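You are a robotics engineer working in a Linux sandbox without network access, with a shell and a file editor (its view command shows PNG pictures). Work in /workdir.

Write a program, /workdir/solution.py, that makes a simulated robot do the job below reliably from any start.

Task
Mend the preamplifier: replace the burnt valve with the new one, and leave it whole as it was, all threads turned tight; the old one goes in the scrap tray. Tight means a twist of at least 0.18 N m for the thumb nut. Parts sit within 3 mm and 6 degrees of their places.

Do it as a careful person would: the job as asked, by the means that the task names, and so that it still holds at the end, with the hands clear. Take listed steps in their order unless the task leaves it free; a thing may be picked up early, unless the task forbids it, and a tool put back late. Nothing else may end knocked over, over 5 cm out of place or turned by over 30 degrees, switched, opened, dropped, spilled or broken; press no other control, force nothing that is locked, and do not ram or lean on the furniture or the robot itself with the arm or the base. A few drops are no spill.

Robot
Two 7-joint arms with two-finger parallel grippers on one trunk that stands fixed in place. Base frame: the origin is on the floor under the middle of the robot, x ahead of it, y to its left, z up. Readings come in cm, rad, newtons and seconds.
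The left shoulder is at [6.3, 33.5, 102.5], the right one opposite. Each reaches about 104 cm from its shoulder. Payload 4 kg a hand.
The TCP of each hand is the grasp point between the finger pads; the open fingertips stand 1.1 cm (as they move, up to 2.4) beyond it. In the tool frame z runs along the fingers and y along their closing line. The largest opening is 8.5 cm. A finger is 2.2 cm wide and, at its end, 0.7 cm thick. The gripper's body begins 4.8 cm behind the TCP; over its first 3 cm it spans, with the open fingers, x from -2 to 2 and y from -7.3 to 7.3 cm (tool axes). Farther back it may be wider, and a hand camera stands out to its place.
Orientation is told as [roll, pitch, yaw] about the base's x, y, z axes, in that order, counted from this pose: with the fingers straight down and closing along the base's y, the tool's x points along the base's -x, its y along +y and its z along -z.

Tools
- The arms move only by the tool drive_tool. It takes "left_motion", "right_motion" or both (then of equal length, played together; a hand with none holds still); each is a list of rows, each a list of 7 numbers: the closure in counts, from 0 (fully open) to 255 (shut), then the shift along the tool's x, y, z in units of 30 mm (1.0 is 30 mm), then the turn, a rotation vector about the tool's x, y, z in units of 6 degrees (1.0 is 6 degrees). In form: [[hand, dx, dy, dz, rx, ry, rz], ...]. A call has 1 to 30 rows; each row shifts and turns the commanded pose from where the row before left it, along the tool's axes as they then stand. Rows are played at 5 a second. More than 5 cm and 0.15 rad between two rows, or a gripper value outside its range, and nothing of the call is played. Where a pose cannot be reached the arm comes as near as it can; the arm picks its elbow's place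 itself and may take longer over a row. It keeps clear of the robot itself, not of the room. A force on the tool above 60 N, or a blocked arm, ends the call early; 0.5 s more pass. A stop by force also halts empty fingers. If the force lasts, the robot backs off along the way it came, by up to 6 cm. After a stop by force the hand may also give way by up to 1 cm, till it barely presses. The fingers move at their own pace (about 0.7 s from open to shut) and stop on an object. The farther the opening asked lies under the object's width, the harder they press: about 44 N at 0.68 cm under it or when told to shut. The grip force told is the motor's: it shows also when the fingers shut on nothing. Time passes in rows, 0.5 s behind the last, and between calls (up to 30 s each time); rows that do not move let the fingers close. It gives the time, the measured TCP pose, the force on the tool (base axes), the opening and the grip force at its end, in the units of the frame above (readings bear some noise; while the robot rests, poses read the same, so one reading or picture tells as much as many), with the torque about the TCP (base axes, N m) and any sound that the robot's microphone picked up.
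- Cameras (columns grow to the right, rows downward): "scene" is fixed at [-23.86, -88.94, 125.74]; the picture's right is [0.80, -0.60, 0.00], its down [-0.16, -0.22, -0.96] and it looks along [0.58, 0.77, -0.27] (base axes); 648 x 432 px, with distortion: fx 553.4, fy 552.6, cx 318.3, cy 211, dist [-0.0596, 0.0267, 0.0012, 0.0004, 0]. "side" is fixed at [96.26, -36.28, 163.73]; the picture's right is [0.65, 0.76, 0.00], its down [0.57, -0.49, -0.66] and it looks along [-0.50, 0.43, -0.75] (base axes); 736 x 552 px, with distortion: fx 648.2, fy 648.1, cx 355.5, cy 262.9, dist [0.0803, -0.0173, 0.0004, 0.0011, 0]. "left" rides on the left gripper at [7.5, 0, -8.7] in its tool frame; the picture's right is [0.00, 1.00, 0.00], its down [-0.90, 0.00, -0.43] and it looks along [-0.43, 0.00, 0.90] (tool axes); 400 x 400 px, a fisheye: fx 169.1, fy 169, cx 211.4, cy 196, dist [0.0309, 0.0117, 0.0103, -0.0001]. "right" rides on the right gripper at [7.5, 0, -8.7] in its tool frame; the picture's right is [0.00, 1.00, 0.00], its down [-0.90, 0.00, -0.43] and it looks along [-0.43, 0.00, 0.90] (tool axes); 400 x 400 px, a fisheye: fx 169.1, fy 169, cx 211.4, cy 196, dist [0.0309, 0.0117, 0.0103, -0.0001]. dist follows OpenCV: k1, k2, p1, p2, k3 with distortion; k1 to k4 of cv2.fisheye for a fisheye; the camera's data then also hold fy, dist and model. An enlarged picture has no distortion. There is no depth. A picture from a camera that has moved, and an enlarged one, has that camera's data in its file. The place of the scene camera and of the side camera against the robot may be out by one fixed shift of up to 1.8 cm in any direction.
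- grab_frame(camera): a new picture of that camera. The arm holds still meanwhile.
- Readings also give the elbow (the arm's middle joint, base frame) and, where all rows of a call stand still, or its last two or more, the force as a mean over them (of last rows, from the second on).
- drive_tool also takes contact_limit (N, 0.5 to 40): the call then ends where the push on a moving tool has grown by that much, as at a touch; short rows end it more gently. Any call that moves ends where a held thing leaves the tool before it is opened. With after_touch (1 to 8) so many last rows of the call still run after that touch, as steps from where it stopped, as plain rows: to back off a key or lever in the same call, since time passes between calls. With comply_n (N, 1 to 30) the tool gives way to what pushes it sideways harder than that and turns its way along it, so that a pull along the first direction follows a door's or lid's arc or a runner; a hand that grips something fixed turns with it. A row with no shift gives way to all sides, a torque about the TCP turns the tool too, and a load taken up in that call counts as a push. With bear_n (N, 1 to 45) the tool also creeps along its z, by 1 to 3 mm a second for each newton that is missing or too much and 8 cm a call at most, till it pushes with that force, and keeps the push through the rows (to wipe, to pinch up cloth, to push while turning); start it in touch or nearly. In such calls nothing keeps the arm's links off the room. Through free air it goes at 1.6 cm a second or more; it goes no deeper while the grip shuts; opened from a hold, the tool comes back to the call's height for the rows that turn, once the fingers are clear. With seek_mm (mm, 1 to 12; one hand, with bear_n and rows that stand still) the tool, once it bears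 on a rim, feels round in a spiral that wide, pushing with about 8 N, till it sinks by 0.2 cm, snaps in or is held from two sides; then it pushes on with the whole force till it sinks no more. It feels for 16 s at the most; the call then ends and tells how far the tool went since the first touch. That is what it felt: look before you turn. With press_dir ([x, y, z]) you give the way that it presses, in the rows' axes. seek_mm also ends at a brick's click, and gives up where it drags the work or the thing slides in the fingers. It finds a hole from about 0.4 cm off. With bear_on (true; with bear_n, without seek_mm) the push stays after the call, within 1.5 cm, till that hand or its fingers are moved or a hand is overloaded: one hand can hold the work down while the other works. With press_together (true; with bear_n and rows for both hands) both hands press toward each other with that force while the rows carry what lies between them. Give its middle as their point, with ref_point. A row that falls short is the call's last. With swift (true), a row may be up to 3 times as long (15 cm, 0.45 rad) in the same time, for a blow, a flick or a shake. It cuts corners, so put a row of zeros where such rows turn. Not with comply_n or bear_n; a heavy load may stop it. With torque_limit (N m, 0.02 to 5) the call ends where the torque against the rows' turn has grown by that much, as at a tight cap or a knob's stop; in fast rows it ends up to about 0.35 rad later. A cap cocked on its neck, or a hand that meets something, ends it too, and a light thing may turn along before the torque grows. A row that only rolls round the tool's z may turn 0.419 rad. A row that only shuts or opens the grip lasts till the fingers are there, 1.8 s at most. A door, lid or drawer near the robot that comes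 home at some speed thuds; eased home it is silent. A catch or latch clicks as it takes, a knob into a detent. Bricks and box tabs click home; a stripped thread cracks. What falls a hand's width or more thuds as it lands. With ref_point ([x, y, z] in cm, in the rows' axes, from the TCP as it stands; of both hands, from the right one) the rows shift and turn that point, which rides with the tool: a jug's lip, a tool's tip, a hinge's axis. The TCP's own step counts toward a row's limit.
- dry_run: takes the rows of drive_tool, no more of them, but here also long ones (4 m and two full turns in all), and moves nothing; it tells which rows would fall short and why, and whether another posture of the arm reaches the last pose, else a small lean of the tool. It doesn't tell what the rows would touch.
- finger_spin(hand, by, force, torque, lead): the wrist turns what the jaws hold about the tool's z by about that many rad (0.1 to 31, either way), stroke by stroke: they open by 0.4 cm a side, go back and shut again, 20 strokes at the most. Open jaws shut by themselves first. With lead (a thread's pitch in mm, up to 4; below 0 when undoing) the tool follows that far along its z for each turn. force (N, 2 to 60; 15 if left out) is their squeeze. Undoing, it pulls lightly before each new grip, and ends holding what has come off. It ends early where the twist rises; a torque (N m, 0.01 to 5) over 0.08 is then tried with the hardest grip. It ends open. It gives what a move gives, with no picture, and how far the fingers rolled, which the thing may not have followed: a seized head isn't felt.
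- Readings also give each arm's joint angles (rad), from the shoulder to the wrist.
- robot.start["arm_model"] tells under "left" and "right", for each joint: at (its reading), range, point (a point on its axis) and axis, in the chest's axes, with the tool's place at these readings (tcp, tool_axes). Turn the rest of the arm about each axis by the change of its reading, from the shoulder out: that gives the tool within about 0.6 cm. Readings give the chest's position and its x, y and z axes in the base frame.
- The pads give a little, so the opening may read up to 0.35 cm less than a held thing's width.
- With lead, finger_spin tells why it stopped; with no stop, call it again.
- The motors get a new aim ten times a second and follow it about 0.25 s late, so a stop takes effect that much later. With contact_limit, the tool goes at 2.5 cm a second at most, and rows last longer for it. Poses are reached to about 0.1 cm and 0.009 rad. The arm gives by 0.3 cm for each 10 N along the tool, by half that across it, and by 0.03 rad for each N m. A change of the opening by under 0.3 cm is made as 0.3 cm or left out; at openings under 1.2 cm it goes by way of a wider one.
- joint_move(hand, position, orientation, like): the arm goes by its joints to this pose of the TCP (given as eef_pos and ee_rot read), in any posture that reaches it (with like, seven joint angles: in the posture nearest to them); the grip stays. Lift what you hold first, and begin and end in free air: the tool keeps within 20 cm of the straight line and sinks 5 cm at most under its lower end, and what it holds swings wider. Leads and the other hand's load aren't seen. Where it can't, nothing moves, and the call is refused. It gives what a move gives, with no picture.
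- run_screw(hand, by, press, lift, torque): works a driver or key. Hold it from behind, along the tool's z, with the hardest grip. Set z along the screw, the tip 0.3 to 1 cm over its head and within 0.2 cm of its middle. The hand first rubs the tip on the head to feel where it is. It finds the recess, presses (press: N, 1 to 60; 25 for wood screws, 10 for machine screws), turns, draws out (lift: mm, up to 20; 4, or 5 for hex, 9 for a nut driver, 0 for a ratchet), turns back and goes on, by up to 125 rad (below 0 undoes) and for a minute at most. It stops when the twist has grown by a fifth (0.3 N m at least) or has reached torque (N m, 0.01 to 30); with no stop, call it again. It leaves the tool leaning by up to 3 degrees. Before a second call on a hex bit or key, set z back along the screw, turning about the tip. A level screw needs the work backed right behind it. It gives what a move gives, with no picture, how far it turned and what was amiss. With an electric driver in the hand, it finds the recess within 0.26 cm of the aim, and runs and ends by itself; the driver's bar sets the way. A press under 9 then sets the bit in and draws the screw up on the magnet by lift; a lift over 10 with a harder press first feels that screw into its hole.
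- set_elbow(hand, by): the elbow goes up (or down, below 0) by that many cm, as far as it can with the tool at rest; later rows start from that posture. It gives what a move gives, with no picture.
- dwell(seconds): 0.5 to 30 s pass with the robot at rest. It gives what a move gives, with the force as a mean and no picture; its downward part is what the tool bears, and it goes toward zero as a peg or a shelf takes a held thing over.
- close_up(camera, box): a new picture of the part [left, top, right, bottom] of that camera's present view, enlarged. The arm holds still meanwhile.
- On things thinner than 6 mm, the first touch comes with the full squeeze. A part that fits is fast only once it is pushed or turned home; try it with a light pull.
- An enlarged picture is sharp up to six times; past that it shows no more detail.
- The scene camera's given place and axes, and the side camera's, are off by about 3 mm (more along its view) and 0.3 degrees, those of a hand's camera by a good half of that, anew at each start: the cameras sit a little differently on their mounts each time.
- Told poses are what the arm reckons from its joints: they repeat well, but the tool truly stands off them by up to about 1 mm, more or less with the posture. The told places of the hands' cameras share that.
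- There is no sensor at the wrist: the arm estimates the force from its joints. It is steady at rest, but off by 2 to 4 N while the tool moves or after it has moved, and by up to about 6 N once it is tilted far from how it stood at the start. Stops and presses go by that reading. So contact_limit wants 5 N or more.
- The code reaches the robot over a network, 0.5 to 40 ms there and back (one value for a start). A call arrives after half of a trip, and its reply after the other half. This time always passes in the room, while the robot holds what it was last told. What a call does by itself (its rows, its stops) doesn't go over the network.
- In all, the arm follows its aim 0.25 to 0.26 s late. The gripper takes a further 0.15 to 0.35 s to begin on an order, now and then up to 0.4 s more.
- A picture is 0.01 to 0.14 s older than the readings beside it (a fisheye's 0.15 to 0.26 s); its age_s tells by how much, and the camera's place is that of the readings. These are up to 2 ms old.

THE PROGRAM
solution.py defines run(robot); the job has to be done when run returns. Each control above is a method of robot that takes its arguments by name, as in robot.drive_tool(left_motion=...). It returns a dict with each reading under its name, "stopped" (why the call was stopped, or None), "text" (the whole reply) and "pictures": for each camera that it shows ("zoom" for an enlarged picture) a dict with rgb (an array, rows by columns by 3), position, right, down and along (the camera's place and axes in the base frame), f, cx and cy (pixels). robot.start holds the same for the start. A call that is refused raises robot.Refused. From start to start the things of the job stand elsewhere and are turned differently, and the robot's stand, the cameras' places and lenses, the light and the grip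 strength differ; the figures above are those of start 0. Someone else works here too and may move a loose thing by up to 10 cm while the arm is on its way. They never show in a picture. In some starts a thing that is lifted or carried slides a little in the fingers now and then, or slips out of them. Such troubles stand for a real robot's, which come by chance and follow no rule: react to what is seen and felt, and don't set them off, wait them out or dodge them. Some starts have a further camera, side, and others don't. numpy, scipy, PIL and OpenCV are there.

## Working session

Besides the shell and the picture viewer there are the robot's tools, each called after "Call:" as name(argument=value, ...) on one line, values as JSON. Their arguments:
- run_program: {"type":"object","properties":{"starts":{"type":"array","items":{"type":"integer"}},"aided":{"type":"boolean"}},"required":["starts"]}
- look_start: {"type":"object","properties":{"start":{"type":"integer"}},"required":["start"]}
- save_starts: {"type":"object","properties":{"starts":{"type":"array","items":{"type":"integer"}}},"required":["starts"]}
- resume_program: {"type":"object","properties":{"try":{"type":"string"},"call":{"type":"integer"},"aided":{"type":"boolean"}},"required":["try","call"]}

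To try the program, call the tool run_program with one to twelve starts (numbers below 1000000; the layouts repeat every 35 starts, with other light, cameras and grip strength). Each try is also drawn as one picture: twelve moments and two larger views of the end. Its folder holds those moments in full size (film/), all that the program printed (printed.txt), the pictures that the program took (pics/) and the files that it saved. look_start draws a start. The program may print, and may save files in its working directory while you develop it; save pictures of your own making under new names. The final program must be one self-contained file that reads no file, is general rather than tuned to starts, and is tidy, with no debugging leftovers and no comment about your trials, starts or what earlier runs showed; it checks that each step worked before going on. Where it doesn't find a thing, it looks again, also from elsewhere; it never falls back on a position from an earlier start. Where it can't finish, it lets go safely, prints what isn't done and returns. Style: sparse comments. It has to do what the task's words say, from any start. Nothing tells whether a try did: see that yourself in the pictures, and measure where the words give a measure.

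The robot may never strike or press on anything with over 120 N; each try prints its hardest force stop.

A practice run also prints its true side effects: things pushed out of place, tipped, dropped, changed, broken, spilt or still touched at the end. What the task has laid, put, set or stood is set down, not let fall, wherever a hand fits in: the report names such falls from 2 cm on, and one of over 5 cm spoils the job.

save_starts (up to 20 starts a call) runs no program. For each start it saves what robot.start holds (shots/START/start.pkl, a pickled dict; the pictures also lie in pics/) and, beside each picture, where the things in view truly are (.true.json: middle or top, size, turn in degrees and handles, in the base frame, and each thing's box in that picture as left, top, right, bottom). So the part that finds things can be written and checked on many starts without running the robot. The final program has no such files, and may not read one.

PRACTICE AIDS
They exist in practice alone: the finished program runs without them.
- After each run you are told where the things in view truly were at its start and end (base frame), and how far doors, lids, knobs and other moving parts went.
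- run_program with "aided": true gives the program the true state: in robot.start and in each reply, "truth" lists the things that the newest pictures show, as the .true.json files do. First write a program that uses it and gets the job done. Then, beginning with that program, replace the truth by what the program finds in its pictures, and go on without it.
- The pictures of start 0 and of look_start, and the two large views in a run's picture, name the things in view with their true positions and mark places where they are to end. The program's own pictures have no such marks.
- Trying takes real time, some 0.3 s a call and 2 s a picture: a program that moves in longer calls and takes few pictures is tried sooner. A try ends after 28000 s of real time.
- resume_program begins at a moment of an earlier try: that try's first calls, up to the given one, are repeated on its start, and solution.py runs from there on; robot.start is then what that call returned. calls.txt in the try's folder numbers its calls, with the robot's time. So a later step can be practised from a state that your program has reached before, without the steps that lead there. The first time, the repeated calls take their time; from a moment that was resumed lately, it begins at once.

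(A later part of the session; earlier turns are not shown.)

Call:
run_program(starts=[119,127,117,111,133,138,124,108,120,130,123,137], aided=true)

```text
start 119: the program ran to its end; ended at 2305 s after 1223 calls; force stops 0; side effects: none; picture: runs/036_start119/film.png
truly, at the start (base frame, cm): preamplifier chassis middle [67.1, -3.6, 84.1], turned -89.0 degrees; valve cage middle [65.2, -3.7, 85.4], turned -89.0 degrees; valve middle [65.1, 0.8, 85.0], turned -89.0 degrees; valve middle [65.2, -3.7, 85.0], turned -89.0 degrees; valve middle [72.1, -21.0, 80.9], turned -89.0 degrees; thumb nut middle [65.0, 4.5, 90.6], turned -89.0 degrees; thumb nut middle [65.4, -11.9, 90.6], turned -89.0 degrees; burnt valve middle [65.3, -8.2, 85.0], turned -89.0 degrees; scrap tray top [64.3, -30.9, 77.3], turned -89.0 degrees; preamplifier service board middle [67.1, -3.6, 77.1], turned -89.0 degrees
truly, at the end (base frame, cm): preamplifier chassis middle [67.1, -3.6, 84.1], turned -89.0 degrees; valve cage middle [65.2, -3.7, 85.4], turned -89.0 degrees; valve middle [65.1, 0.8, 85.0], turned -89.0 degrees; valve middle [65.2, -3.7, 85.0], turned -89.0 degrees; valve middle [65.3, -8.2, 85.0], turned -89.0 degrees; thumb nut middle [65.0, 4.5, 90.6], turned 165.0 degrees; thumb nut middle [65.4, -11.9, 90.6], turned -170.0 degrees; burnt valve middle [65.5, -30.5, 78.8], turned -173.0 degrees; scrap tray top [64.3, -30.9, 77.3], turned -89.0 degrees; scrap tray middle [64.3, -30.9, 78.4], turned -89.0 degrees; preamplifier leaflet middle [69.5, 59.6, 89.3], turned -90.0 degrees
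truly, parts that move: cassette deck dub button slides from 0 (shut) to 2 (open) mm: -0 at the start, -0 to -0 on the way, -0 at the end; cassette deck stop button slides from 0 (shut) to 2 (open) mm: -0 at the start, -0 to -0 on the way, -0 at the end; cassette deck input knob turns from 0 (shut) to 270 (open) degrees: 162 at the start, 162 to 162 on the way, 162 at the end; cassette deck forward button slides from 0 (shut) to 2 (open) mm: -0 at the start, -0 to -0 on the way, -0 at the end; cassette deck play button slides from 0 (shut) to 2 (open) mm: -0 at the start, -0 to -0 on the way, -0 at the end; cassette deck rewind button slides from 0 (shut) to 2 (open) mm: -0 at the start, -0 to -0 on the way, -0 at the end; cable tester test button slides from 0 (shut) to 2 (open) mm: -0 at the start, -0 to -0 on the way, -0 at the end; battery drawer slides from 0 (shut) to 336 (open) mm: 0 at the start, 0 to 0 on the way, 0 at the end
Trouble MOVED new valve [21.6  4.8  7.9]
Trouble MOVED clamp bar [-21.5   9.3   0.8]
Trouble INJECTED clamp bar at [-24.1   5.9   5.5]
Trouble: the clamp bar left the fingers.
Trouble INJECTED left nut at [-8.2 -0.  18.5]
Trouble: the left nut left the fingers.
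Trouble: the left nut left the fingers.
calls 1222 real 2805 began 16:16:22

start 127: the program ran to its end; ended at 2181 s after 1092 calls; force stops 0; side effects: none; picture: runs/036_start127/film.png
truly, at the start (base frame, cm): preamplifier chassis middle [67.0, -4.5, 84.1], turned -92.0 degrees; valve cage middle [65.1, -4.4, 85.4], turned -92.0 degrees; valve middle [65.3, 0.0, 85.0], turned -92.0 degrees; valve middle [65.1, -4.4, 85.0], turned -92.0 degrees; valve middle [70.9, -22.2, 80.9], turned -92.0 degrees; thumb nut middle [65.4, 3.7, 90.6], turned -92.0 degrees; thumb nut middle [64.8, -12.6, 90.6], turned -92.0 degrees; burnt valve middle [65.0, -8.9, 85.0], turned -92.0 degrees; scrap tray top [62.5, -31.6, 77.3], turned -92.0 degrees
truly, at the end (base frame, cm): preamplifier chassis middle [67.0, -4.5, 84.1], turned -92.0 degrees; valve cage middle [65.2, -4.3, 85.4], turned -93.0 degrees; valve middle [65.3, 0.0, 85.0], turned -92.0 degrees; valve middle [65.1, -4.5, 85.0], turned -92.0 degrees; valve middle [65.0, -9.0, 85.0], turned -92.0 degrees; thumb nut middle [65.5, 3.7, 90.6], turned 146.0 degrees; thumb nut middle [64.8, -12.7, 90.6], turned 139.0 degrees; burnt valve middle [62.5, -32.6, 78.8], turned 102.0 degrees; scrap tray top [62.5, -31.6, 77.3], turned -92.0 degrees; preamplifier leaflet middle [69.3, 56.7, 89.3], turned -89.0 degrees; scrap tray middle [62.5, -31.6, 78.4], turned -92.0 degrees
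truly, parts that move: cassette deck dub button slides from 0 (shut) to 2 (open) mm: -0 at the start, -0 to -0 on the way, -0 at the end; cassette deck input knob turns from 0 (shut) to 270 (open) degrees: 162 at the start, 162 to 162 on the way, 162 at the end; cassette deck stop button slides from 0 (shut) to 2 (open) mm: -0 at the start, -0 to -0 on the way, -0 at the end; cassette deck forward button slides from 0 (shut) to 2 (open) mm: -0 at the start, -0 to -0 on the way, -0 at the end; cassette deck play button slides from 0 (shut) to 2 (open) mm: -0 at the start, -0 to -0 on the way, -0 at the end; disc writer write button slides from 0 (shut) to 2 (open) mm: -0 at the start, -0 to -0 on the way, -0 at the end; cassette deck rewind button slides from 0 (shut) to 2 (open) mm: -0 at the start, -0 to -0 on the way, -0 at the end; cassette deck power switch turns from 0 (shut) to 50 (open) degrees: 0 at the start, 0 to 0 on the way, 0 at the end
Trouble MOVED cage [-31.3  -8.6   8.9]
Trouble: no hand can get at the cage.
Trouble INJECTED left nut at [-9.6  0.1 18.7]
Trouble: the left nut left the fingers.
Trouble INJECTED right nut at [10.5 -1.2 18.7]
Trouble: the right nut left the fingers.
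calls 1091 real 2596 began 16:17:00

start 117: the program ran to its end; ended at 1801 s after 843 calls; force stops 0; side effects: none; picture: runs/036_start117/film.png
truly, at the start (base frame, cm): preamplifier chassis middle [63.3, -5.3, 84.1], turned -91.0 degrees; valve cage middle [61.4, -5.2, 85.4], turned -91.0 degrees; valve middle [61.4, -0.7, 85.0], turned -91.0 degrees; valve middle [61.4, -5.2, 85.0], turned -91.0 degrees; valve middle [67.5, -22.8, 80.9], turned -91.0 degrees; thumb nut middle [61.5, 3.0, 90.6], turned -91.0 degrees; thumb nut middle [61.3, -13.4, 90.6], turned -91.0 degrees; burnt valve middle [61.3, -9.7, 85.0], turned -91.0 degrees; scrap tray top [59.4, -32.4, 77.3], turned -91.0 degrees; scrap tray middle [59.4, -32.4, 78.4], turned -91.0 degrees
truly, at the end (base frame, cm): preamplifier chassis middle [63.3, -5.2, 84.1], turned -91.0 degrees; clamp bar middle [61.4, -5.2, 89.0], turned -91.0 degrees; valve cage middle [61.4, -5.2, 85.4], turned -91.0 degrees; valve middle [61.5, -0.7, 85.0], turned -91.0 degrees; valve middle [61.4, -5.2, 85.0], turned -91.0 degrees; valve middle [61.3, -9.7, 85.0], turned -91.0 degrees; thumb nut middle [61.5, 3.0, 90.6], turned -178.0 degrees; thumb nut middle [61.3, -13.4, 90.6], turned -32.0 degrees; burnt valve middle [59.9, -31.5, 78.8], turned 176.0 degrees; scrap tray top [59.4, -32.4, 77.3], turned -91.0 degrees; preamplifier leaflet middle [61.6, 54.4, 89.3], turned -92.0 degrees; scrap tray middle [59.4, -32.4, 78.4], turned -91.0 degrees
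truly, parts that move: cassette deck dub button slides from 0 (shut) to 2 (open) mm: -0 at the start, -0 to -0 on the way, -0 at the end; cassette deck input knob turns from 0 (shut) to 270 (open) degrees: 162 at the start, 162 to 162 on the way, 162 at the end; cassette deck stop button slides from 0 (shut) to 2 (open) mm: -0 at the start, -0 to -0 on the way, -0 at the end; cassette deck forward button slides from 0 (shut) to 2 (open) mm: -0 at the start, -0 to -0 on the way, -0 at the end; cassette deck play button slides from 0 (shut) to 2 (open) mm: -0 at the start, -0 to -0 on the way, -0 at the end; cassette deck rewind button slides from 0 (shut) to 2 (open) mm: -0 at the start, -0 to -0 on the way, -0 at the end; disc writer write button slides from 0 (shut) to 2 (open) mm: -0 at the start, -0 to -0 on the way, -0 at the end; cassette deck power switch turns from 0 (shut) to 50 (open) degrees: 0 at the start, 0 to 0 on the way, 0 at the end
Trouble INJECTED clamp bar at [-24.    5.8  18.4]
Trouble: the clamp bar left the fingers.
Trouble MOVED tray [23.2  7.3  3. ]
Trouble MOVED new valve [17.2  1.9  7.9]
calls 843 real 2139 began 16:17:39

start 111: the program ran to its end; ended at 1884 s after 914 calls; force stops 0; side effects: none; picture: runs/036_start111/film.png
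truly, at the start (base frame, cm): preamplifier chassis middle [67.4, 9.1, 84.1], turned -92.0 degrees; valve cage middle [65.5, 9.2, 85.4], turned -92.0 degrees; valve middle [65.6, 13.7, 85.0], turned -92.0 degrees; valve middle [65.5, 9.2, 85.0], turned -92.0 degrees; valve middle [71.4, -8.5, 80.9], turned -92.0 degrees; thumb nut middle [65.7, 17.4, 90.6], turned -92.0 degrees; thumb nut middle [65.3, 1.0, 90.6], turned -92.0 degrees; burnt valve middle [65.4, 4.7, 85.0], turned -92.0 degrees; scrap tray top [63.2, -18.0, 77.3], turned -92.0 degrees; scrap tray middle [63.2, -18.0, 78.4], turned -92.0 degrees
truly, at the end (base frame, cm): preamplifier chassis middle [67.4, 9.1, 84.1], turned -92.0 degrees; clamp bar middle [65.5, 9.1, 89.0], turned -92.0 degrees; valve cage middle [65.5, 9.2, 85.4], turned -92.0 degrees; valve middle [65.6, 13.7, 85.0], turned -92.0 degrees; valve middle [65.5, 9.2, 85.0], turned -92.0 degrees; valve middle [65.4, 4.7, 85.0], turned -91.0 degrees; thumb nut middle [65.7, 17.4, 90.6], turned -154.0 degrees; thumb nut middle [65.3, 1.0, 90.6], turned 158.0 degrees; burnt valve middle [62.3, -18.6, 78.8], turned -162.0 degrees; scrap tray top [63.2, -18.0, 77.3], turned -92.0 degrees
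truly, parts that move: cassette deck play button slides from 0 (shut) to 2 (open) mm: -0 at the start, -0 to -0 on the way, -0 at the end; cassette deck forward button slides from 0 (shut) to 2 (open) mm: -0 at the start, -0 to -0 on the way, -0 at the end; cassette deck rewind button slides from 0 (shut) to 2 (open) mm: -0 at the start, -0 to -0 on the way, -0 at the end; cassette deck stop button slides from 0 (shut) to 2 (open) mm: -0 at the start, -0 to -0 on the way, -0 at the end; cassette deck dub button slides from 0 (shut) to 2 (open) mm: -0 at the start, -0 to -0 on the way, -0 at the end; cassette deck power switch turns from 0 (shut) to 50 (open) degrees: 0 at the start, 0 to 0 on the way, 0 at the end; cassette deck input knob turns from 0 (shut) to 270 (open) degrees: 162 at the start, 162 to 162 on the way, 162 at the end; disc writer write button slides from 0 (shut) to 2 (open) mm: -0 at the start, -0 to -0 on the way, -0 at the end
Trouble MOVED tray [36.7 -0.7  3. ]
Trouble: the fingers missed the clamp bar.
Trouble: the fingers missed the clamp bar.
Trouble: stopped in row 5 (left hand): the held thing left the tool; the commanded pose is now the measured one.
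calls 915 real 2320 began 16:16:22

start 133: the program ran to its end; ended at 1831 s after 860 calls; force stops 0; side effects: none; picture: runs/036_start133/film.png
truly, at the start (base frame, cm): preamplifier chassis middle [56.5, 5.7, 84.1], turned -89.0 degrees; valve cage middle [54.6, 5.6, 85.4], turned -89.0 degrees; valve middle [54.5, 10.1, 85.0], turned -89.0 degrees; valve middle [54.6, 5.6, 85.0], turned -89.0 degrees; valve middle [61.4, -11.7, 80.9], turned -89.0 degrees; thumb nut middle [54.4, 13.8, 90.6], turned -89.0 degrees; thumb nut middle [54.8, -2.6, 90.6], turned -89.0 degrees; burnt valve middle [54.7, 1.1, 85.0], turned -89.0 degrees; scrap tray top [53.7, -21.6, 77.3], turned -89.0 degrees; scrap tray middle [53.7, -21.6, 78.4], turned -89.0 degrees; disc writer write button middle [73.0, -18.7, 80.2], slid to -0.0 (shut 0.0, open 0.2); preamplifier service board middle [56.5, 5.7, 77.1], turned -89.0 degrees; disc writer verify button middle [73.0, -30.3, 80.2], slid to -0.0 (shut 0.0, open 0.2)
truly, at the end (base frame, cm): preamplifier chassis middle [56.5, 5.7, 84.1], turned -89.0 degrees; valve cage middle [54.7, 5.6, 85.4], turned -89.0 degrees; valve middle [54.5, 10.1, 85.0], turned -89.0 degrees; valve middle [54.6, 5.6, 85.0], turned -89.0 degrees; valve middle [54.7, 1.1, 85.0], turned -89.0 degrees; thumb nut middle [54.4, 13.8, 90.6], turned -64.0 degrees; thumb nut middle [54.8, -2.6, 90.6], turned 174.0 degrees; burnt valve middle [53.7, -22.0, 78.8], turned -178.0 degrees; scrap tray top [53.7, -21.6, 77.3], turned -89.0 degrees; preamplifier leaflet middle [57.8, 65.2, 89.3], turned -85.0 degrees; scrap tray middle [53.7, -21.6, 78.4], turned -89.0 degrees; cable tester test button middle [74.2, 44.5, 80.7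], slid to -0.0 (shut 0.0, open 0.2); drum sampler erase button middle [73.5, -47.5, 80.7], slid to -0.0 (shut 0.0, open 0.2); disc writer verify button middle [73.0, -30.3, 80.2], slid to -0.0 (shut 0.0, open 0.2); cassette deck power switch middle [75.9, 26.0, 83.5], turned to 0.0 degrees (shut 0.0, open 50.0); drum sampler play button middle [76.5, -47.5, 80.7], slid to -0.0 (shut 0.0, open 0.2)
truly, parts that move: disc writer write button slides from 0 (shut) to 2 (open) mm: -0 at the start, -0 to -0 on the way, -0 at the end; disc writer verify button slides from 0 (shut) to 2 (open) mm: -0 at the start, -0 to -0 on the way, -0 at the end; cable tester test button slides from 0 (shut) to 2 (open) mm: -0 at the start, -0 to -0 on the way, -0 at the end; cassette deck power switch turns from 0 (shut) to 50 (open) degrees: 0 at the start, 0 to 0 on the way, 0 at the end; drum sampler erase button slides from 0 (shut) to 2 (open) mm: -0 at the start, -0 to -0 on the way, -0 at the end; drum sampler play button slides from 0 (shut) to 2 (open) mm: -0 at the start, -0 to -0 on the way, -0 at the end; cassette deck stop button slides from 0 (shut) to 2 (open) mm: -0 at the start, -0 to -0 on the way, -0 at the end; cassette deck forward button slides from 0 (shut) to 2 (open) mm: -0 at the start, -0 to -0 on the way, -0 at the end
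Trouble INJECTED left nut at [-16.1   0.8  18.7]
Trouble: the left nut left the fingers.
Trouble INJECTED right nut at [17.  -4.5 18.7]
Trouble: the right nut left the fingers.
Trouble MOVED new valve [12.2 13.5  7.9]
Trouble MOVED cage [-16.1   0.6   8.9]
calls 859 real 2133 began 16:16:57

start 138: the program ran to its end; ended at 1880 s after 913 calls; force stops 0; side effects: none; picture: runs/036_start138/film.png
truly, at the start (base frame, cm): preamplifier chassis middle [61.2, -5.0, 84.1], turned -89.0 degrees; valve cage middle [59.3, -5.1, 85.4], turned -89.0 degrees; valve middle [59.3, -0.6, 85.0], turned -89.0 degrees; valve middle [59.3, -5.1, 85.0], turned -89.0 degrees; valve middle [66.1, -22.4, 80.9], turned -89.0 degrees; thumb nut middle [59.2, 3.1, 90.6], turned -89.0 degrees; thumb nut middle [59.5, -13.2, 90.6], turned -89.0 degrees; burnt valve middle [59.4, -9.5, 85.0], turned -89.0 degrees; scrap tray top [58.2, -32.3, 77.3], turned -89.0 degrees; scrap tray middle [58.2, -32.3, 78.4], turned -89.0 degrees
truly, at the end (base frame, cm): preamplifier chassis middle [61.2, -5.0, 84.1], turned -89.0 degrees; clamp bar middle [59.3, -5.0, 89.0], turned -89.0 degrees; valve cage middle [59.4, -5.1, 85.4], turned -89.0 degrees; valve middle [59.3, -0.6, 85.0], turned -89.0 degrees; valve middle [59.3, -5.1, 85.0], turned -89.0 degrees; valve middle [59.4, -9.6, 85.0], turned -89.0 degrees; thumb nut middle [59.2, 3.1, 90.6], turned -119.0 degrees; thumb nut middle [59.5, -13.3, 90.6], turned 0.0 degrees; burnt valve middle [58.2, -32.5, 78.8], turned 77.0 degrees; scrap tray top [58.2, -32.3, 77.3], turned -89.0 degrees; preamplifier leaflet middle [60.8, 58.1, 89.3], turned -90.0 degrees; scrap tray middle [58.2, -32.3, 78.4],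 turned -89.0 degrees; disc writer verify button middle [78.0, -40.3, 80.2], slid to -0.0 (shut 0.0, open 0.2)
truly, parts that move: cassette deck dub button slides from 0 (shut) to 2 (open) mm: -0 at the start, -0 to -0 on the way, -0 at the end; cassette deck stop button slides from 0 (shut) to 2 (open) mm: -0 at the start, -0 to -0 on the way, -0 at the end; cassette deck forward button slides from 0 (shut) to 2 (open) mm: -0 at the start, -0 to -0 on the way, -0 at the end; cassette deck input knob turns from 0 (shut) to 270 (open) degrees: 162 at the start, 162 to 162 on the way, 162 at the end; cassette deck play button slides from 0 (shut) to 2 (open) mm: -0 at the start, -0 to -0 on the way, -0 at the end; cassette deck rewind button slides from 0 (shut) to 2 (open) mm: -0 at the start, -0 to -0 on the way, -0 at the end; cassette deck power switch turns from 0 (shut) to 50 (open) degrees: 0 at the start, 0 to 0 on the way, 0 at the end; cable tester test button slides from 0 (shut) to 2 (open) mm: -0 at the start, -0 to -0 on the way, -0 at the end
Trouble INJECTED left nut at [-14.1   0.6  18.6]
Trouble: the left nut left the fingers.
Trouble INJECTED clamp bar at [-23.9   5.9  18.4]
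Trouble: the clamp bar left the fingers.
Trouble INJECTED clamp bar at [-24.6   5.9   4.2]
Trouble: the clamp bar left the fingers.
Trouble MOVED tray [33.3  2.9  3. ]
Trouble MOVED new valve [17.6  9.9  7.9]
Trouble MOVED clamp bar [-16.9   4.3   0.8]
calls 911 real 2227 began 16:16:55

start 124: the program ran to its end; ended at 1949 s after 870 calls; force stops 0; side effects: none; picture: runs/036_start124/film.png
truly, at the start (base frame, cm): preamplifier chassis middle [66.3, 14.7, 84.1], turned -92.0 degrees; valve cage middle [64.4, 14.7, 85.4], turned -92.0 degrees; valve middle [64.6, 19.2, 85.0], turned -92.0 degrees; valve middle [64.4, 14.7, 85.0], turned -92.0 degrees; valve middle [70.4, -2.9, 80.9], turned -92.0 degrees; thumb nut middle [64.7, 22.9, 90.6], turned -92.0 degrees; thumb nut middle [64.2, 6.5, 90.6], turned -92.0 degrees; burnt valve middle [64.3, 10.2, 85.0], turned -92.0 degrees; scrap tray top [62.1, -12.4, 77.3], turned -92.0 degrees; scrap tray middle [62.1, -12.4, 78.4], turned -92.0 degrees
truly, at the end (base frame, cm): preamplifier chassis middle [66.3, 14.7, 84.1], turned -92.0 degrees; valve cage middle [64.4, 14.8, 85.4], turned -92.0 degrees; valve middle [64.6, 19.2, 85.0], turned -92.0 degrees; valve middle [64.4, 14.7, 85.0], turned -92.0 degrees; valve middle [64.3, 10.2, 85.0], turned -92.0 degrees; thumb nut middle [64.7, 22.9, 90.6], turned -67.0 degrees; thumb nut middle [64.2, 6.5, 90.6], turned -116.0 degrees; burnt valve middle [62.1, -11.9, 78.8], turned 67.0 degrees; scrap tray top [62.1, -12.4, 77.3], turned -92.0 degrees
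truly, parts that move: cassette deck forward button slides from 0 (shut) to 2 (open) mm: -0 at the start, -0 to -0 on the way, -0 at the end; cassette deck play button slides from 0 (shut) to 2 (open) mm: -0 at the start, -0 to -0 on the way, -0 at the end; cassette deck stop button slides from 0 (shut) to 2 (open) mm: -0 at the start, -0 to -0 on the way, -0 at the end; cassette deck rewind button slides from 0 (shut) to 2 (open) mm: -0 at the start, -0 to -0 on the way, -0 at the end; cassette deck dub button slides from 0 (shut) to 2 (open) mm: -0 at the start, -0 to -0 on the way, -0 at the end; cassette deck power switch turns from 0 (shut) to 50 (open) degrees: 0 at the start, 0 to 0 on the way, 0 at the end; cassette deck input knob turns from 0 (shut) to 270 (open) degrees: 162 at the start, 162 to 162 on the way, 162 at the end; disc writer write button slides from 0 (shut) to 2 (open) mm: -0 at the start, -0 to -0 on the way, -0 at the end
Trouble INJECTED right nut at [15.1 -3.5 18.5]
Trouble: the right nut left the fingers.
Trouble MOVED clamp bar [-24.7  -2.4   0.8]
Trouble: no hand can get at the clamp bar.
Trouble MOVED cage [-18.2  -3.3   8.9]
Trouble: the left nut left the fingers.
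calls 870 real 2442 began 16:16:22

start 108: the program ran to its end; ended at 1837 s after 1248 calls; force stops 0; side effects: none; picture: runs/036_start108/film.png
truly, at the start (base frame, cm): preamplifier chassis middle [57.0, -46.5, 84.1], turned -135.0 degrees; valve cage middle [55.6, -45.2, 85.4], turned -135.0 degrees; valve middle [58.8, -42.0, 85.0], turned -135.0 degrees; valve middle [55.6, -45.2, 85.0], turned -135.0 degrees; valve middle [47.9, -62.1, 80.9], turned -135.0 degrees; thumb nut middle [61.4, -39.3, 90.6], turned -135.0 degrees; thumb nut middle [49.9, -51.0, 90.6], turned -135.0 degrees; burnt valve middle [52.5, -48.4, 85.0], turned -135.0 degrees; scrap tray top [35.4, -63.4, 77.3], turned -135.0 degrees; scrap tray middle [35.4, -63.4, 78.4], turned -135.0 degrees
truly, at the end (base frame, cm): preamplifier chassis middle [57.0, -46.5, 84.1], turned -135.0 degrees; valve cage middle [55.6, -45.2, 85.4], turned -135.0 degrees; valve middle [58.8, -42.0, 85.0], turned -135.0 degrees; valve middle [55.6, -45.2, 85.0], turned -135.0 degrees; valve middle [47.9, -62.1, 80.9], turned -135.0 degrees; thumb nut middle [70.2, -32.1, 77.7], turned 158.0 degrees; thumb nut middle [49.5, -51.3, 91.6], turned 29.0 degrees; burnt valve middle [52.5, -48.4, 85.0], turned -135.0 degrees; scrap tray top [35.4, -63.4, 77.3], turned -135.0 degrees; preamplifier service board middle [57.0, -46.5, 77.1], turned -135.0 degrees; cassette deck stop button middle [67.9, -58.7, 82.6], slid to -0.0 (shut 0.0, open 0.2); cassette deck forward button middle [70.7, -55.8, 82.6], slid to -0.0 (shut 0.0, open 0.2); cassette deck dub button middle [65.1, -61.5, 82.6], slid to -0.0 (shut 0.0, open 0.2); cassette deck play button middle [73.5, -53.0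, 82.6], slid to -0.0 (shut 0.0, open 0.2); cassette deck rewind button middle [76.4, -50.2, 82.6], slid to -0.0 (shut 0.0, open 0.2); cassette deck input knob middle [61.2, -67.5, 83.1], turned to 162.0 degrees (shut 0.0, open 270.0)
truly, parts that move: cassette deck stop button slides from 0 (shut) to 2 (open) mm: -0 at the start, -0 to -0 on the way, -0 at the end; cassette deck forward button slides from 0 (shut) to 2 (open) mm: -0 at the start, -0 to -0 on the way, -0 at the end; cassette deck dub button slides from 0 (shut) to 2 (open) mm: -0 at the start, -0 to -0 on the way, -0 at the end; cassette deck play button slides from 0 (shut) to 2 (open) mm: -0 at the start, -0 to -0 on the way, -0 at the end; cassette deck rewind button slides from 0 (shut) to 2 (open) mm: -0 at the start, -0 to -0 on the way, -0 at the end; cassette deck input knob turns from 0 (shut) to 270 (open) degrees: 162 at the start, 162 to 162 on the way, 162 at the end; cassette deck power switch turns from 0 (shut) to 50 (open) degrees: 0 at the start, 0 to 0 on the way, 0 at the end; cable tester test button slides from 0 (shut) to 2 (open) mm: -0 at the start, -0 to -0 on the way, -0 at the end
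Trouble INJECTED left nut at [-19.6   1.1  18.7]
Trouble: the left nut left the fingers.
Trouble: the right nut left the fingers.
Trouble: the right nut was not found.
Trouble: the right nut was not found.
Trouble: the right nut was not found.
Trouble: the right nut was not found.
Trouble: the right nut was not found.
Trouble: the right nut was not found.
Trouble: the right nut was not found.
Not done: take off the right nut; take off the cage; take off the clamp bar; find the burnt valve; move; put the burnt valve in the tray; move; plug in the new valve; move; put back the clamp bar; move; put back the cage; screw on the left nut; screw on the right nut
calls 1248 real 2228 began 16:17:40

start 120: the program ran to its end; ended at 2100 s after 1108 calls; force stops 0; side effects: none; picture: runs/036_start120/film.png
truly, at the start (base frame, cm): preamplifier chassis middle [46.8, -46.6, 84.1], turned -134.0 degrees; valve cage middle [45.5, -45.3, 85.4], turned -134.0 degrees; valve middle [48.6, -42.0, 85.0], turned -134.0 degrees; valve middle [45.5, -45.3, 85.0], turned -134.0 degrees; valve middle [38.1, -62.4, 80.9], turned -134.0 degrees; thumb nut middle [51.1, -39.3, 90.6], turned -134.0 degrees; thumb nut middle [39.8, -51.2, 90.6], turned -134.0 degrees; burnt valve middle [42.4, -48.5, 85.0], turned -134.0 degrees; scrap tray top [25.6, -63.9, 77.3], turned -134.0 degrees; preamplifier service board middle [46.8, -46.6, 77.1], turned -134.0 degrees; cassette deck input knob middle [64.7, -56.9, 83.1], turned to 162.0 degrees (shut 0.0, open 270.0); disc writer write button middle [52.6, -64.8, 80.2], slid to -0.0 (shut 0.0, open 0.2); cassette deck dub button middle [68.6, -50.9, 82.6], slid to -0.0 (shut 0.0, open 0.2); cassette deck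 stop button middle [71.4, -48.1, 82.6], slid to -0.0 (shut 0.0, open 0.2); disc writer verify button middle [44.3, -73.0, 80.2], slid to -0.0 (shut 0.0, open 0.2); cassette deck forward button middle [74.3, -45.2, 82.6], slid to -0.0 (shut 0.0, open 0.2)
truly, at the end (base frame, cm): preamplifier chassis middle [46.8, -46.6, 84.1], turned -134.0 degrees; valve cage middle [45.5, -45.3, 85.4], turned -134.0 degrees; valve middle [48.6, -42.0, 85.0], turned -134.0 degrees; valve middle [45.5, -45.3, 85.0], turned -134.0 degrees; valve middle [42.4, -48.6, 85.0], turned -134.0 degrees; thumb nut middle [51.1, -39.3, 90.6], turned -19.0 degrees; thumb nut middle [39.8, -51.2, 90.6], turned 162.0 degrees; burnt valve middle [25.8, -63.1, 78.8], turned -55.0 degrees; scrap tray top [25.6, -63.9, 77.3], turned -134.0 degrees; cassette deck dub button middle [68.6, -50.9, 82.6], slid to -0.0 (shut 0.0, open 0.2); cassette deck input knob middle [64.7, -56.9, 83.1], turned to 162.0 degrees (shut 0.0, open 270.0); preamplifier service board middle [46.8, -46.6, 77.1], turned -134.0 degrees; cassette deck stop button middle [71.4, -48.1, 82.6], slid to -0.0 (shut 0.0, open 0.2); cassette deck forward button middle [74.3, -45.2, 82.6], slid to -0.0 (shut 0.0, open 0.2); cassette deck play button middle [77.1, -42.4, 82.6], slid to -0.0 (shut 0.0, open 0.2); disc writer write button middle [52.6, -64.8, 80.2], slid to -0.0 (shut 0.0, open 0.2)
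truly, parts that move: cassette deck input knob turns from 0 (shut) to 270 (open) degrees: 162 at the start, 162 to 162 on the way, 162 at the end; disc writer write button slides from 0 (shut) to 2 (open) mm: -0 at the start, -0 to -0 on the way, -0 at the end; cassette deck dub button slides from 0 (shut) to 2 (open) mm: -0 at the start, -0 to -0 on the way, -0 at the end; cassette deck stop button slides from 0 (shut) to 2 (open) mm: -0 at the start, -0 to -0 on the way, -0 at the end; disc writer verify button slides from 0 (shut) to 2 (open) mm: -0 at the start, -0 to -0 on the way, -0 at the end; cassette deck forward button slides from 0 (shut) to 2 (open) mm: -0 at the start, -0 to -0 on the way, -0 at the end; cassette deck play button slides from 0 (shut) to 2 (open) mm: -0 at the start, -0 to -0 on the way, -0 at the end; cassette deck rewind button slides from 0 (shut) to 2 (open) mm: -0 at the start, -0 to -0 on the way, -0 at the end
Trouble INJECTED right nut at [11.2 -1.6 18.5]
Trouble: the right nut left the fingers.
Trouble: the right nut left the fingers.
Trouble MOVED clamp bar [-29.5   9.    0.8]
Trouble INJECTED clamp bar at [ 1.5  7.  18.6]
Trouble: the clamp bar left the fingers.
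Trouble INJECTED clamp bar at [ 5.6  7.2 18.6]
Trouble: the clamp bar left the fingers.
Trouble INJECTED left nut at [-19.4   1.4  18.6]
Trouble: the left nut left the fingers.
calls 1105 real 2633 began 16:16:22

start 130: the program ran to its end; ended at 1747 s after 850 calls; force stops 0; side effects: none; picture: runs/036_start130/film.png
truly, at the start (base frame, cm): preamplifier chassis middle [41.2, 53.5, 84.1], turned -44.0 degrees; valve cage middle [39.9, 52.2, 85.4], turned -44.0 degrees; valve middle [36.6, 55.3, 85.0], turned -44.0 degrees; valve middle [39.9, 52.2, 85.0], turned -44.0 degrees; valve middle [56.9, 44.6, 80.9], turned -44.0 degrees; thumb nut middle [34.0, 57.9, 90.6], turned -44.0 degrees; thumb nut middle [45.8, 46.5, 90.6], turned -44.0 degrees; burnt valve middle [43.1, 49.1, 85.0], turned -44.0 degrees; scrap tray top [58.4, 32.2, 77.3], turned -44.0 degrees; preamplifier service board middle [41.2, 53.5, 77.1], turned -44.0 degrees; cassette deck forward button middle [52.3, 67.2, 82.6], slid to -0.0 (shut 0.0, open 0.2); cassette deck stop button middle [55.2, 64.3, 82.6], slid to -0.0 (shut 0.0, open 0.2); cassette deck play button middle [49.5, 70.0, 82.6], slid to -0.0 (shut 0.0, open 0.2); cassette deck dub button middle [58.0, 61.5, 82.6], slid to -0.0 (shut 0.0, open 0.2)
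truly, at the end (base frame, cm): preamplifier chassis middle [41.2, 53.5, 84.1], turned -44.0 degrees; clamp bar middle [39.9, 52.3, 89.0], turned -44.0 degrees; valve cage middle [39.9, 52.2, 85.4], turned -44.0 degrees; valve middle [36.6, 55.3, 85.0], turned -44.0 degrees; valve middle [39.9, 52.2, 85.0], turned -44.0 degrees; valve middle [43.1, 49.1, 85.0], turned -44.0 degrees; thumb nut middle [34.0, 57.9, 90.6], turned -7.0 degrees; thumb nut middle [45.8, 46.5, 90.6], turned -167.0 degrees; burnt valve middle [57.3, 32.7, 78.8], turned 154.0 degrees; scrap tray top [58.4, 32.1, 77.3], turned -44.0 degrees; scrap tray middle [58.4, 32.1, 78.4], turned -44.0 degrees; cassette deck input knob middle [64.0, 57.6, 83.1], turned to 162.0 degrees (shut 0.0, open 270.0); cassette deck dub button middle [58.0, 61.5, 82.6], slid to -0.0 (shut 0.0, open 0.2); cassette deck stop button middle [55.2, 64.3, 82.6], slid to -0.0 (shut 0.0, open 0.2); disc writer write button middle [71.9, 45.5, 80.2], slid to -0.0 (shut 0.0, open 0.2); preamplifier service board middle [41.2, 53.5, 77.1], turned -44.0 degrees
truly, parts that move: cassette deck forward button slides from 0 (shut) to 2 (open) mm: -0 at the start, -0 to -0 on the way, -0 at the end; cassette deck stop button slides from 0 (shut) to 2 (open) mm: -0 at the start, -0 to -0 on the way, -0 at the end; cassette deck play button slides from 0 (shut) to 2 (open) mm: -0 at the start, -0 to -0 on the way, -0 at the end; cassette deck dub button slides from 0 (shut) to 2 (open) mm: -0 at the start, -0 to -0 on the way, -0 at the end; cassette deck input knob turns from 0 (shut) to 270 (open) degrees: 162 at the start, 162 to 162 on the way, 162 at the end; disc writer write button slides from 0 (shut) to 2 (open) mm: -0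 at the start, -0 to -0 on the way, -0 at the end; cassette deck rewind button slides from 0 (shut) to 2 (open) mm: -0 at the start, -0 to -0 on the way, -0 at the end; cassette deck power switch turns from 0 (shut) to 50 (open) degrees: 0 at the start, 0 to 0 on the way, 0 at the end
Trouble INJECTED right nut at [16.7 -4.4 18.7]
Trouble: the right nut left the fingers.
Trouble INJECTED clamp bar at [-14.7   3.5  18.5]
Trouble: the clamp bar left the fingers.
Trouble INJECTED clamp bar at [-10.8   1.5  22.7]
Trouble: the clamp bar left the fingers.
Trouble MOVED new valve [12.3  5.6  7.9]
calls 848 real 2080 began 16:17:44

start 123: the program ran to its end; ended at 1786 s after 1217 calls; force stops 0; side effects: none; picture: runs/036_start123/film.png
truly, at the start (base frame, cm): preamplifier chassis middle [70.2, 15.1, 84.1], turned -91.0 degrees; valve cage middle [68.3, 15.1, 85.4], turned -91.0 degrees; valve middle [68.3, 19.6, 85.0], turned -91.0 degrees; valve middle [68.3, 15.1, 85.0], turned -91.0 degrees; valve middle [74.4, -2.5, 80.9], turned -91.0 degrees; thumb nut middle [68.4, 23.3, 90.6], turned -91.0 degrees; thumb nut middle [68.1, 6.9, 90.6], turned -91.0 degrees; burnt valve middle [68.2, 10.6, 85.0], turned -91.0 degrees; scrap tray top [66.3, -12.1, 77.3], turned -91.0 degrees; scrap tray middle [66.3, -12.1, 78.4], turned -91.0 degrees
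truly, at the end (base frame, cm): preamplifier chassis middle [70.2, 15.1, 84.1], turned -91.0 degrees; valve cage middle [68.3, 15.1, 85.4], turned -91.0 degrees; valve middle [68.3, 19.6, 85.0], turned -91.0 degrees; valve middle [68.3, 15.1, 85.0], turned -91.0 degrees; valve middle [74.4, -2.5, 80.9], turned -91.0 degrees; thumb nut middle [69.9, 34.5, 77.7], turned -31.0 degrees; thumb nut middle [59.2, 0.8, 77.4], turned -108.0 degrees; burnt valve middle [68.2, 10.6, 85.0], turned -91.0 degrees; scrap tray top [66.3, -12.0, 77.3], turned -91.0 degrees
truly, parts that move: cassette deck stop button slides from 0 (shut) to 2 (open) mm: -0 at the start, -0 to -0 on the way, -0 at the end; cassette deck forward button slides from 0 (shut) to 2 (open) mm: -0 at the start, -0 to -0 on the way, -0 at the end; cassette deck dub button slides from 0 (shut) to 2 (open) mm: -0 at the start, -0 to -0 on the way, -0 at the end; cassette deck play button slides from 0 (shut) to 2 (open) mm: -0 at the start, -0 to -0 on the way, -0 at the end; cassette deck rewind button slides from 0 (shut) to 2 (open) mm: -0 at the start, -0 to -0 on the way, -0 at the end; cassette deck input knob turns from 0 (shut) to 270 (open) degrees: 162 at the start, 162 to 162 on the way, 162 at the end; disc writer write button slides from 0 (shut) to 2 (open) mm: -0 at the start, -0 to -0 on the way, -0 at the end; cassette deck power switch turns from 0 (shut) to 50 (open) degrees: 0 at the start, 0 to 0 on the way, 0 at the end
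Trouble INJECTED right nut at [16.3 -4.1 18.6]
Trouble: the right nut left the fingers.
Trouble: the right nut was not found.
Trouble: the right nut was not found.
Trouble: the right nut was not found.
Trouble: the right nut was not found.
Trouble: the right nut was not found.
Trouble: the right nut was not found.
Trouble: the right nut was not found.
Not done: take off the right nut; take off the cage; take off the clamp bar; find the burnt valve; move; put the burnt valve in the tray; move; plug in the new valve; move; put back the clamp bar; move; put back the cage; screw on the left nut; screw on the right nut
calls 1217 real 2065 began 16:17:00

start 137: the program ran to its end; ended at 2001 s after 1346 calls; force stops 0; side effects: none; picture: runs/036_start137/film.png
truly, at the start (base frame, cm): preamplifier chassis middle [42.2, 11.0, 84.1], turned -90.0 degrees; valve cage middle [40.3, 11.0, 85.4], turned -90.0 degrees; valve middle [40.4, 15.5, 85.0], turned -90.0 degrees; valve middle [40.3, 11.0, 85.0], turned -90.0 degrees; valve middle [46.6, -6.6, 80.9], turned -90.0 degrees; thumb nut middle [40.4, 19.2, 90.6], turned -90.0 degrees; thumb nut middle [40.3, 2.8, 90.6], turned -90.0 degrees; burnt valve middle [40.3, 6.5, 85.0], turned -90.0 degrees; scrap tray top [38.5, -16.2, 77.3], turned -90.0 degrees; cassette deck input knob middle [61.0, 0.5, 83.1], turned to 162.0 degrees (shut 0.0, open 270.0); disc writer write button middle [58.0, -13.7, 80.2], slid to -0.0 (shut 0.0, open 0.2); scrap tray middle [38.5, -16.2, 78.4], turned -90.0 degrees; cassette deck dub button middle [59.5, 7.5, 82.6], slid to -0.0 (shut 0.0, open 0.2); disc writer verify button middle [58.0, -25.3, 80.2], slid to -0.0 (shut 0.0, open 0.2); cassette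 deck stop button middle [59.5, 11.5, 82.6], slid to -0.0 (shut 0.0, open 0.2); disc writer lid middle [68.2, -19.5, 82.0], turned to -0.0 degrees (shut 0.0, open 100.0)
truly, at the end (base frame, cm): preamplifier chassis middle [42.2, 10.9, 84.1], turned -90.0 degrees; valve cage middle [40.4, 11.1, 85.4], turned -91.0 degrees; valve middle [40.4, 15.5, 85.0], turned -90.0 degrees; valve middle [40.3, 11.0, 85.0], turned -90.0 degrees; valve middle [46.6, -6.6, 80.9], turned -90.0 degrees; thumb nut middle [41.9, 30.6, 77.7], turned -125.0 degrees; thumb nut middle [30.8, -13.1, 77.0], turned 173.0 degrees; burnt valve middle [40.3, 6.5, 85.0], turned -90.0 degrees; scrap tray top [38.6, -16.2, 77.3], turned -90.0 degrees; cassette deck power switch middle [60.9, 31.0, 83.5], turned to 0.0 degrees (shut 0.0, open 50.0); drum sampler erase button middle [58.5, -42.5, 80.7], slid to -0.0 (shut 0.0, open 0.2); drum sampler play button middle [61.5, -42.5, 80.7], slid to -0.0 (shut 0.0, open 0.2); cable tester test button middle [59.2, 49.5, 80.7], slid to -0.0 (shut 0.0, open 0.2); drum sampler record button middle [64.5, -42.5, 80.7], slid to -0.0 (shut 0.0, open 0.2); sampler hat pad middle [60.0, -50.6, 80.8], slid to -0.0 (shut 0.0, open 0.2); cassette deck rewind button middle [59.5, 23.5, 82.6], slid to -0.0 (shut 0.0, open 0.2)
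truly, parts that move: cassette deck input knob turns from 0 (shut) to 270 (open) degrees: 162 at the start, 162 to 162 on the way, 162 at the end; disc writer write button slides from 0 (shut) to 2 (open) mm: -0 at the start, -0 to -0 on the way, -0 at the end; cassette deck dub button slides from 0 (shut) to 2 (open) mm: -0 at the start, -0 to -0 on the way, -0 at the end; disc writer verify button slides from 0 (shut) to 2 (open) mm: -0 at the start, -0 to -0 on the way, -0 at the end; cassette deck stop button slides from 0 (shut) to 2 (open) mm: -0 at the start, -0 to -0 on the way, -0 at the end; disc writer lid turns from 0 (shut) to 100 (open) degrees: -0 at the start, -0 to -0 on the way, -0 at the end; cassette deck power switch turns from 0 (shut) to 50 (open) degrees: 0 at the start, 0 to 0 on the way, 0 at the end; drum sampler erase button slides from 0 (shut) to 2 (open) mm: -0 at the start, -0 to -0 on the way, -0 at the end
Trouble INJECTED right nut at [13.8 -2.8 18.6]
Trouble: the right nut left the fingers.
Trouble: the right nut left the fingers.
Trouble: the right nut was not found.
Trouble: the right nut was not found.
Trouble: the right nut was not found.
Trouble: the right nut was not found.
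Trouble: the right nut was not found.
Trouble: the right nut was not found.
Not done: take off the right nut; take off the cage; take off the clamp bar; find the burnt valve; move; put the burnt valve in the tray; move; plug in the new valve; move; put back the clamp bar; move; put back the cage; screw on the left nut; screw on the right nut
calls 1346 real 2339 began 16:17:42
```

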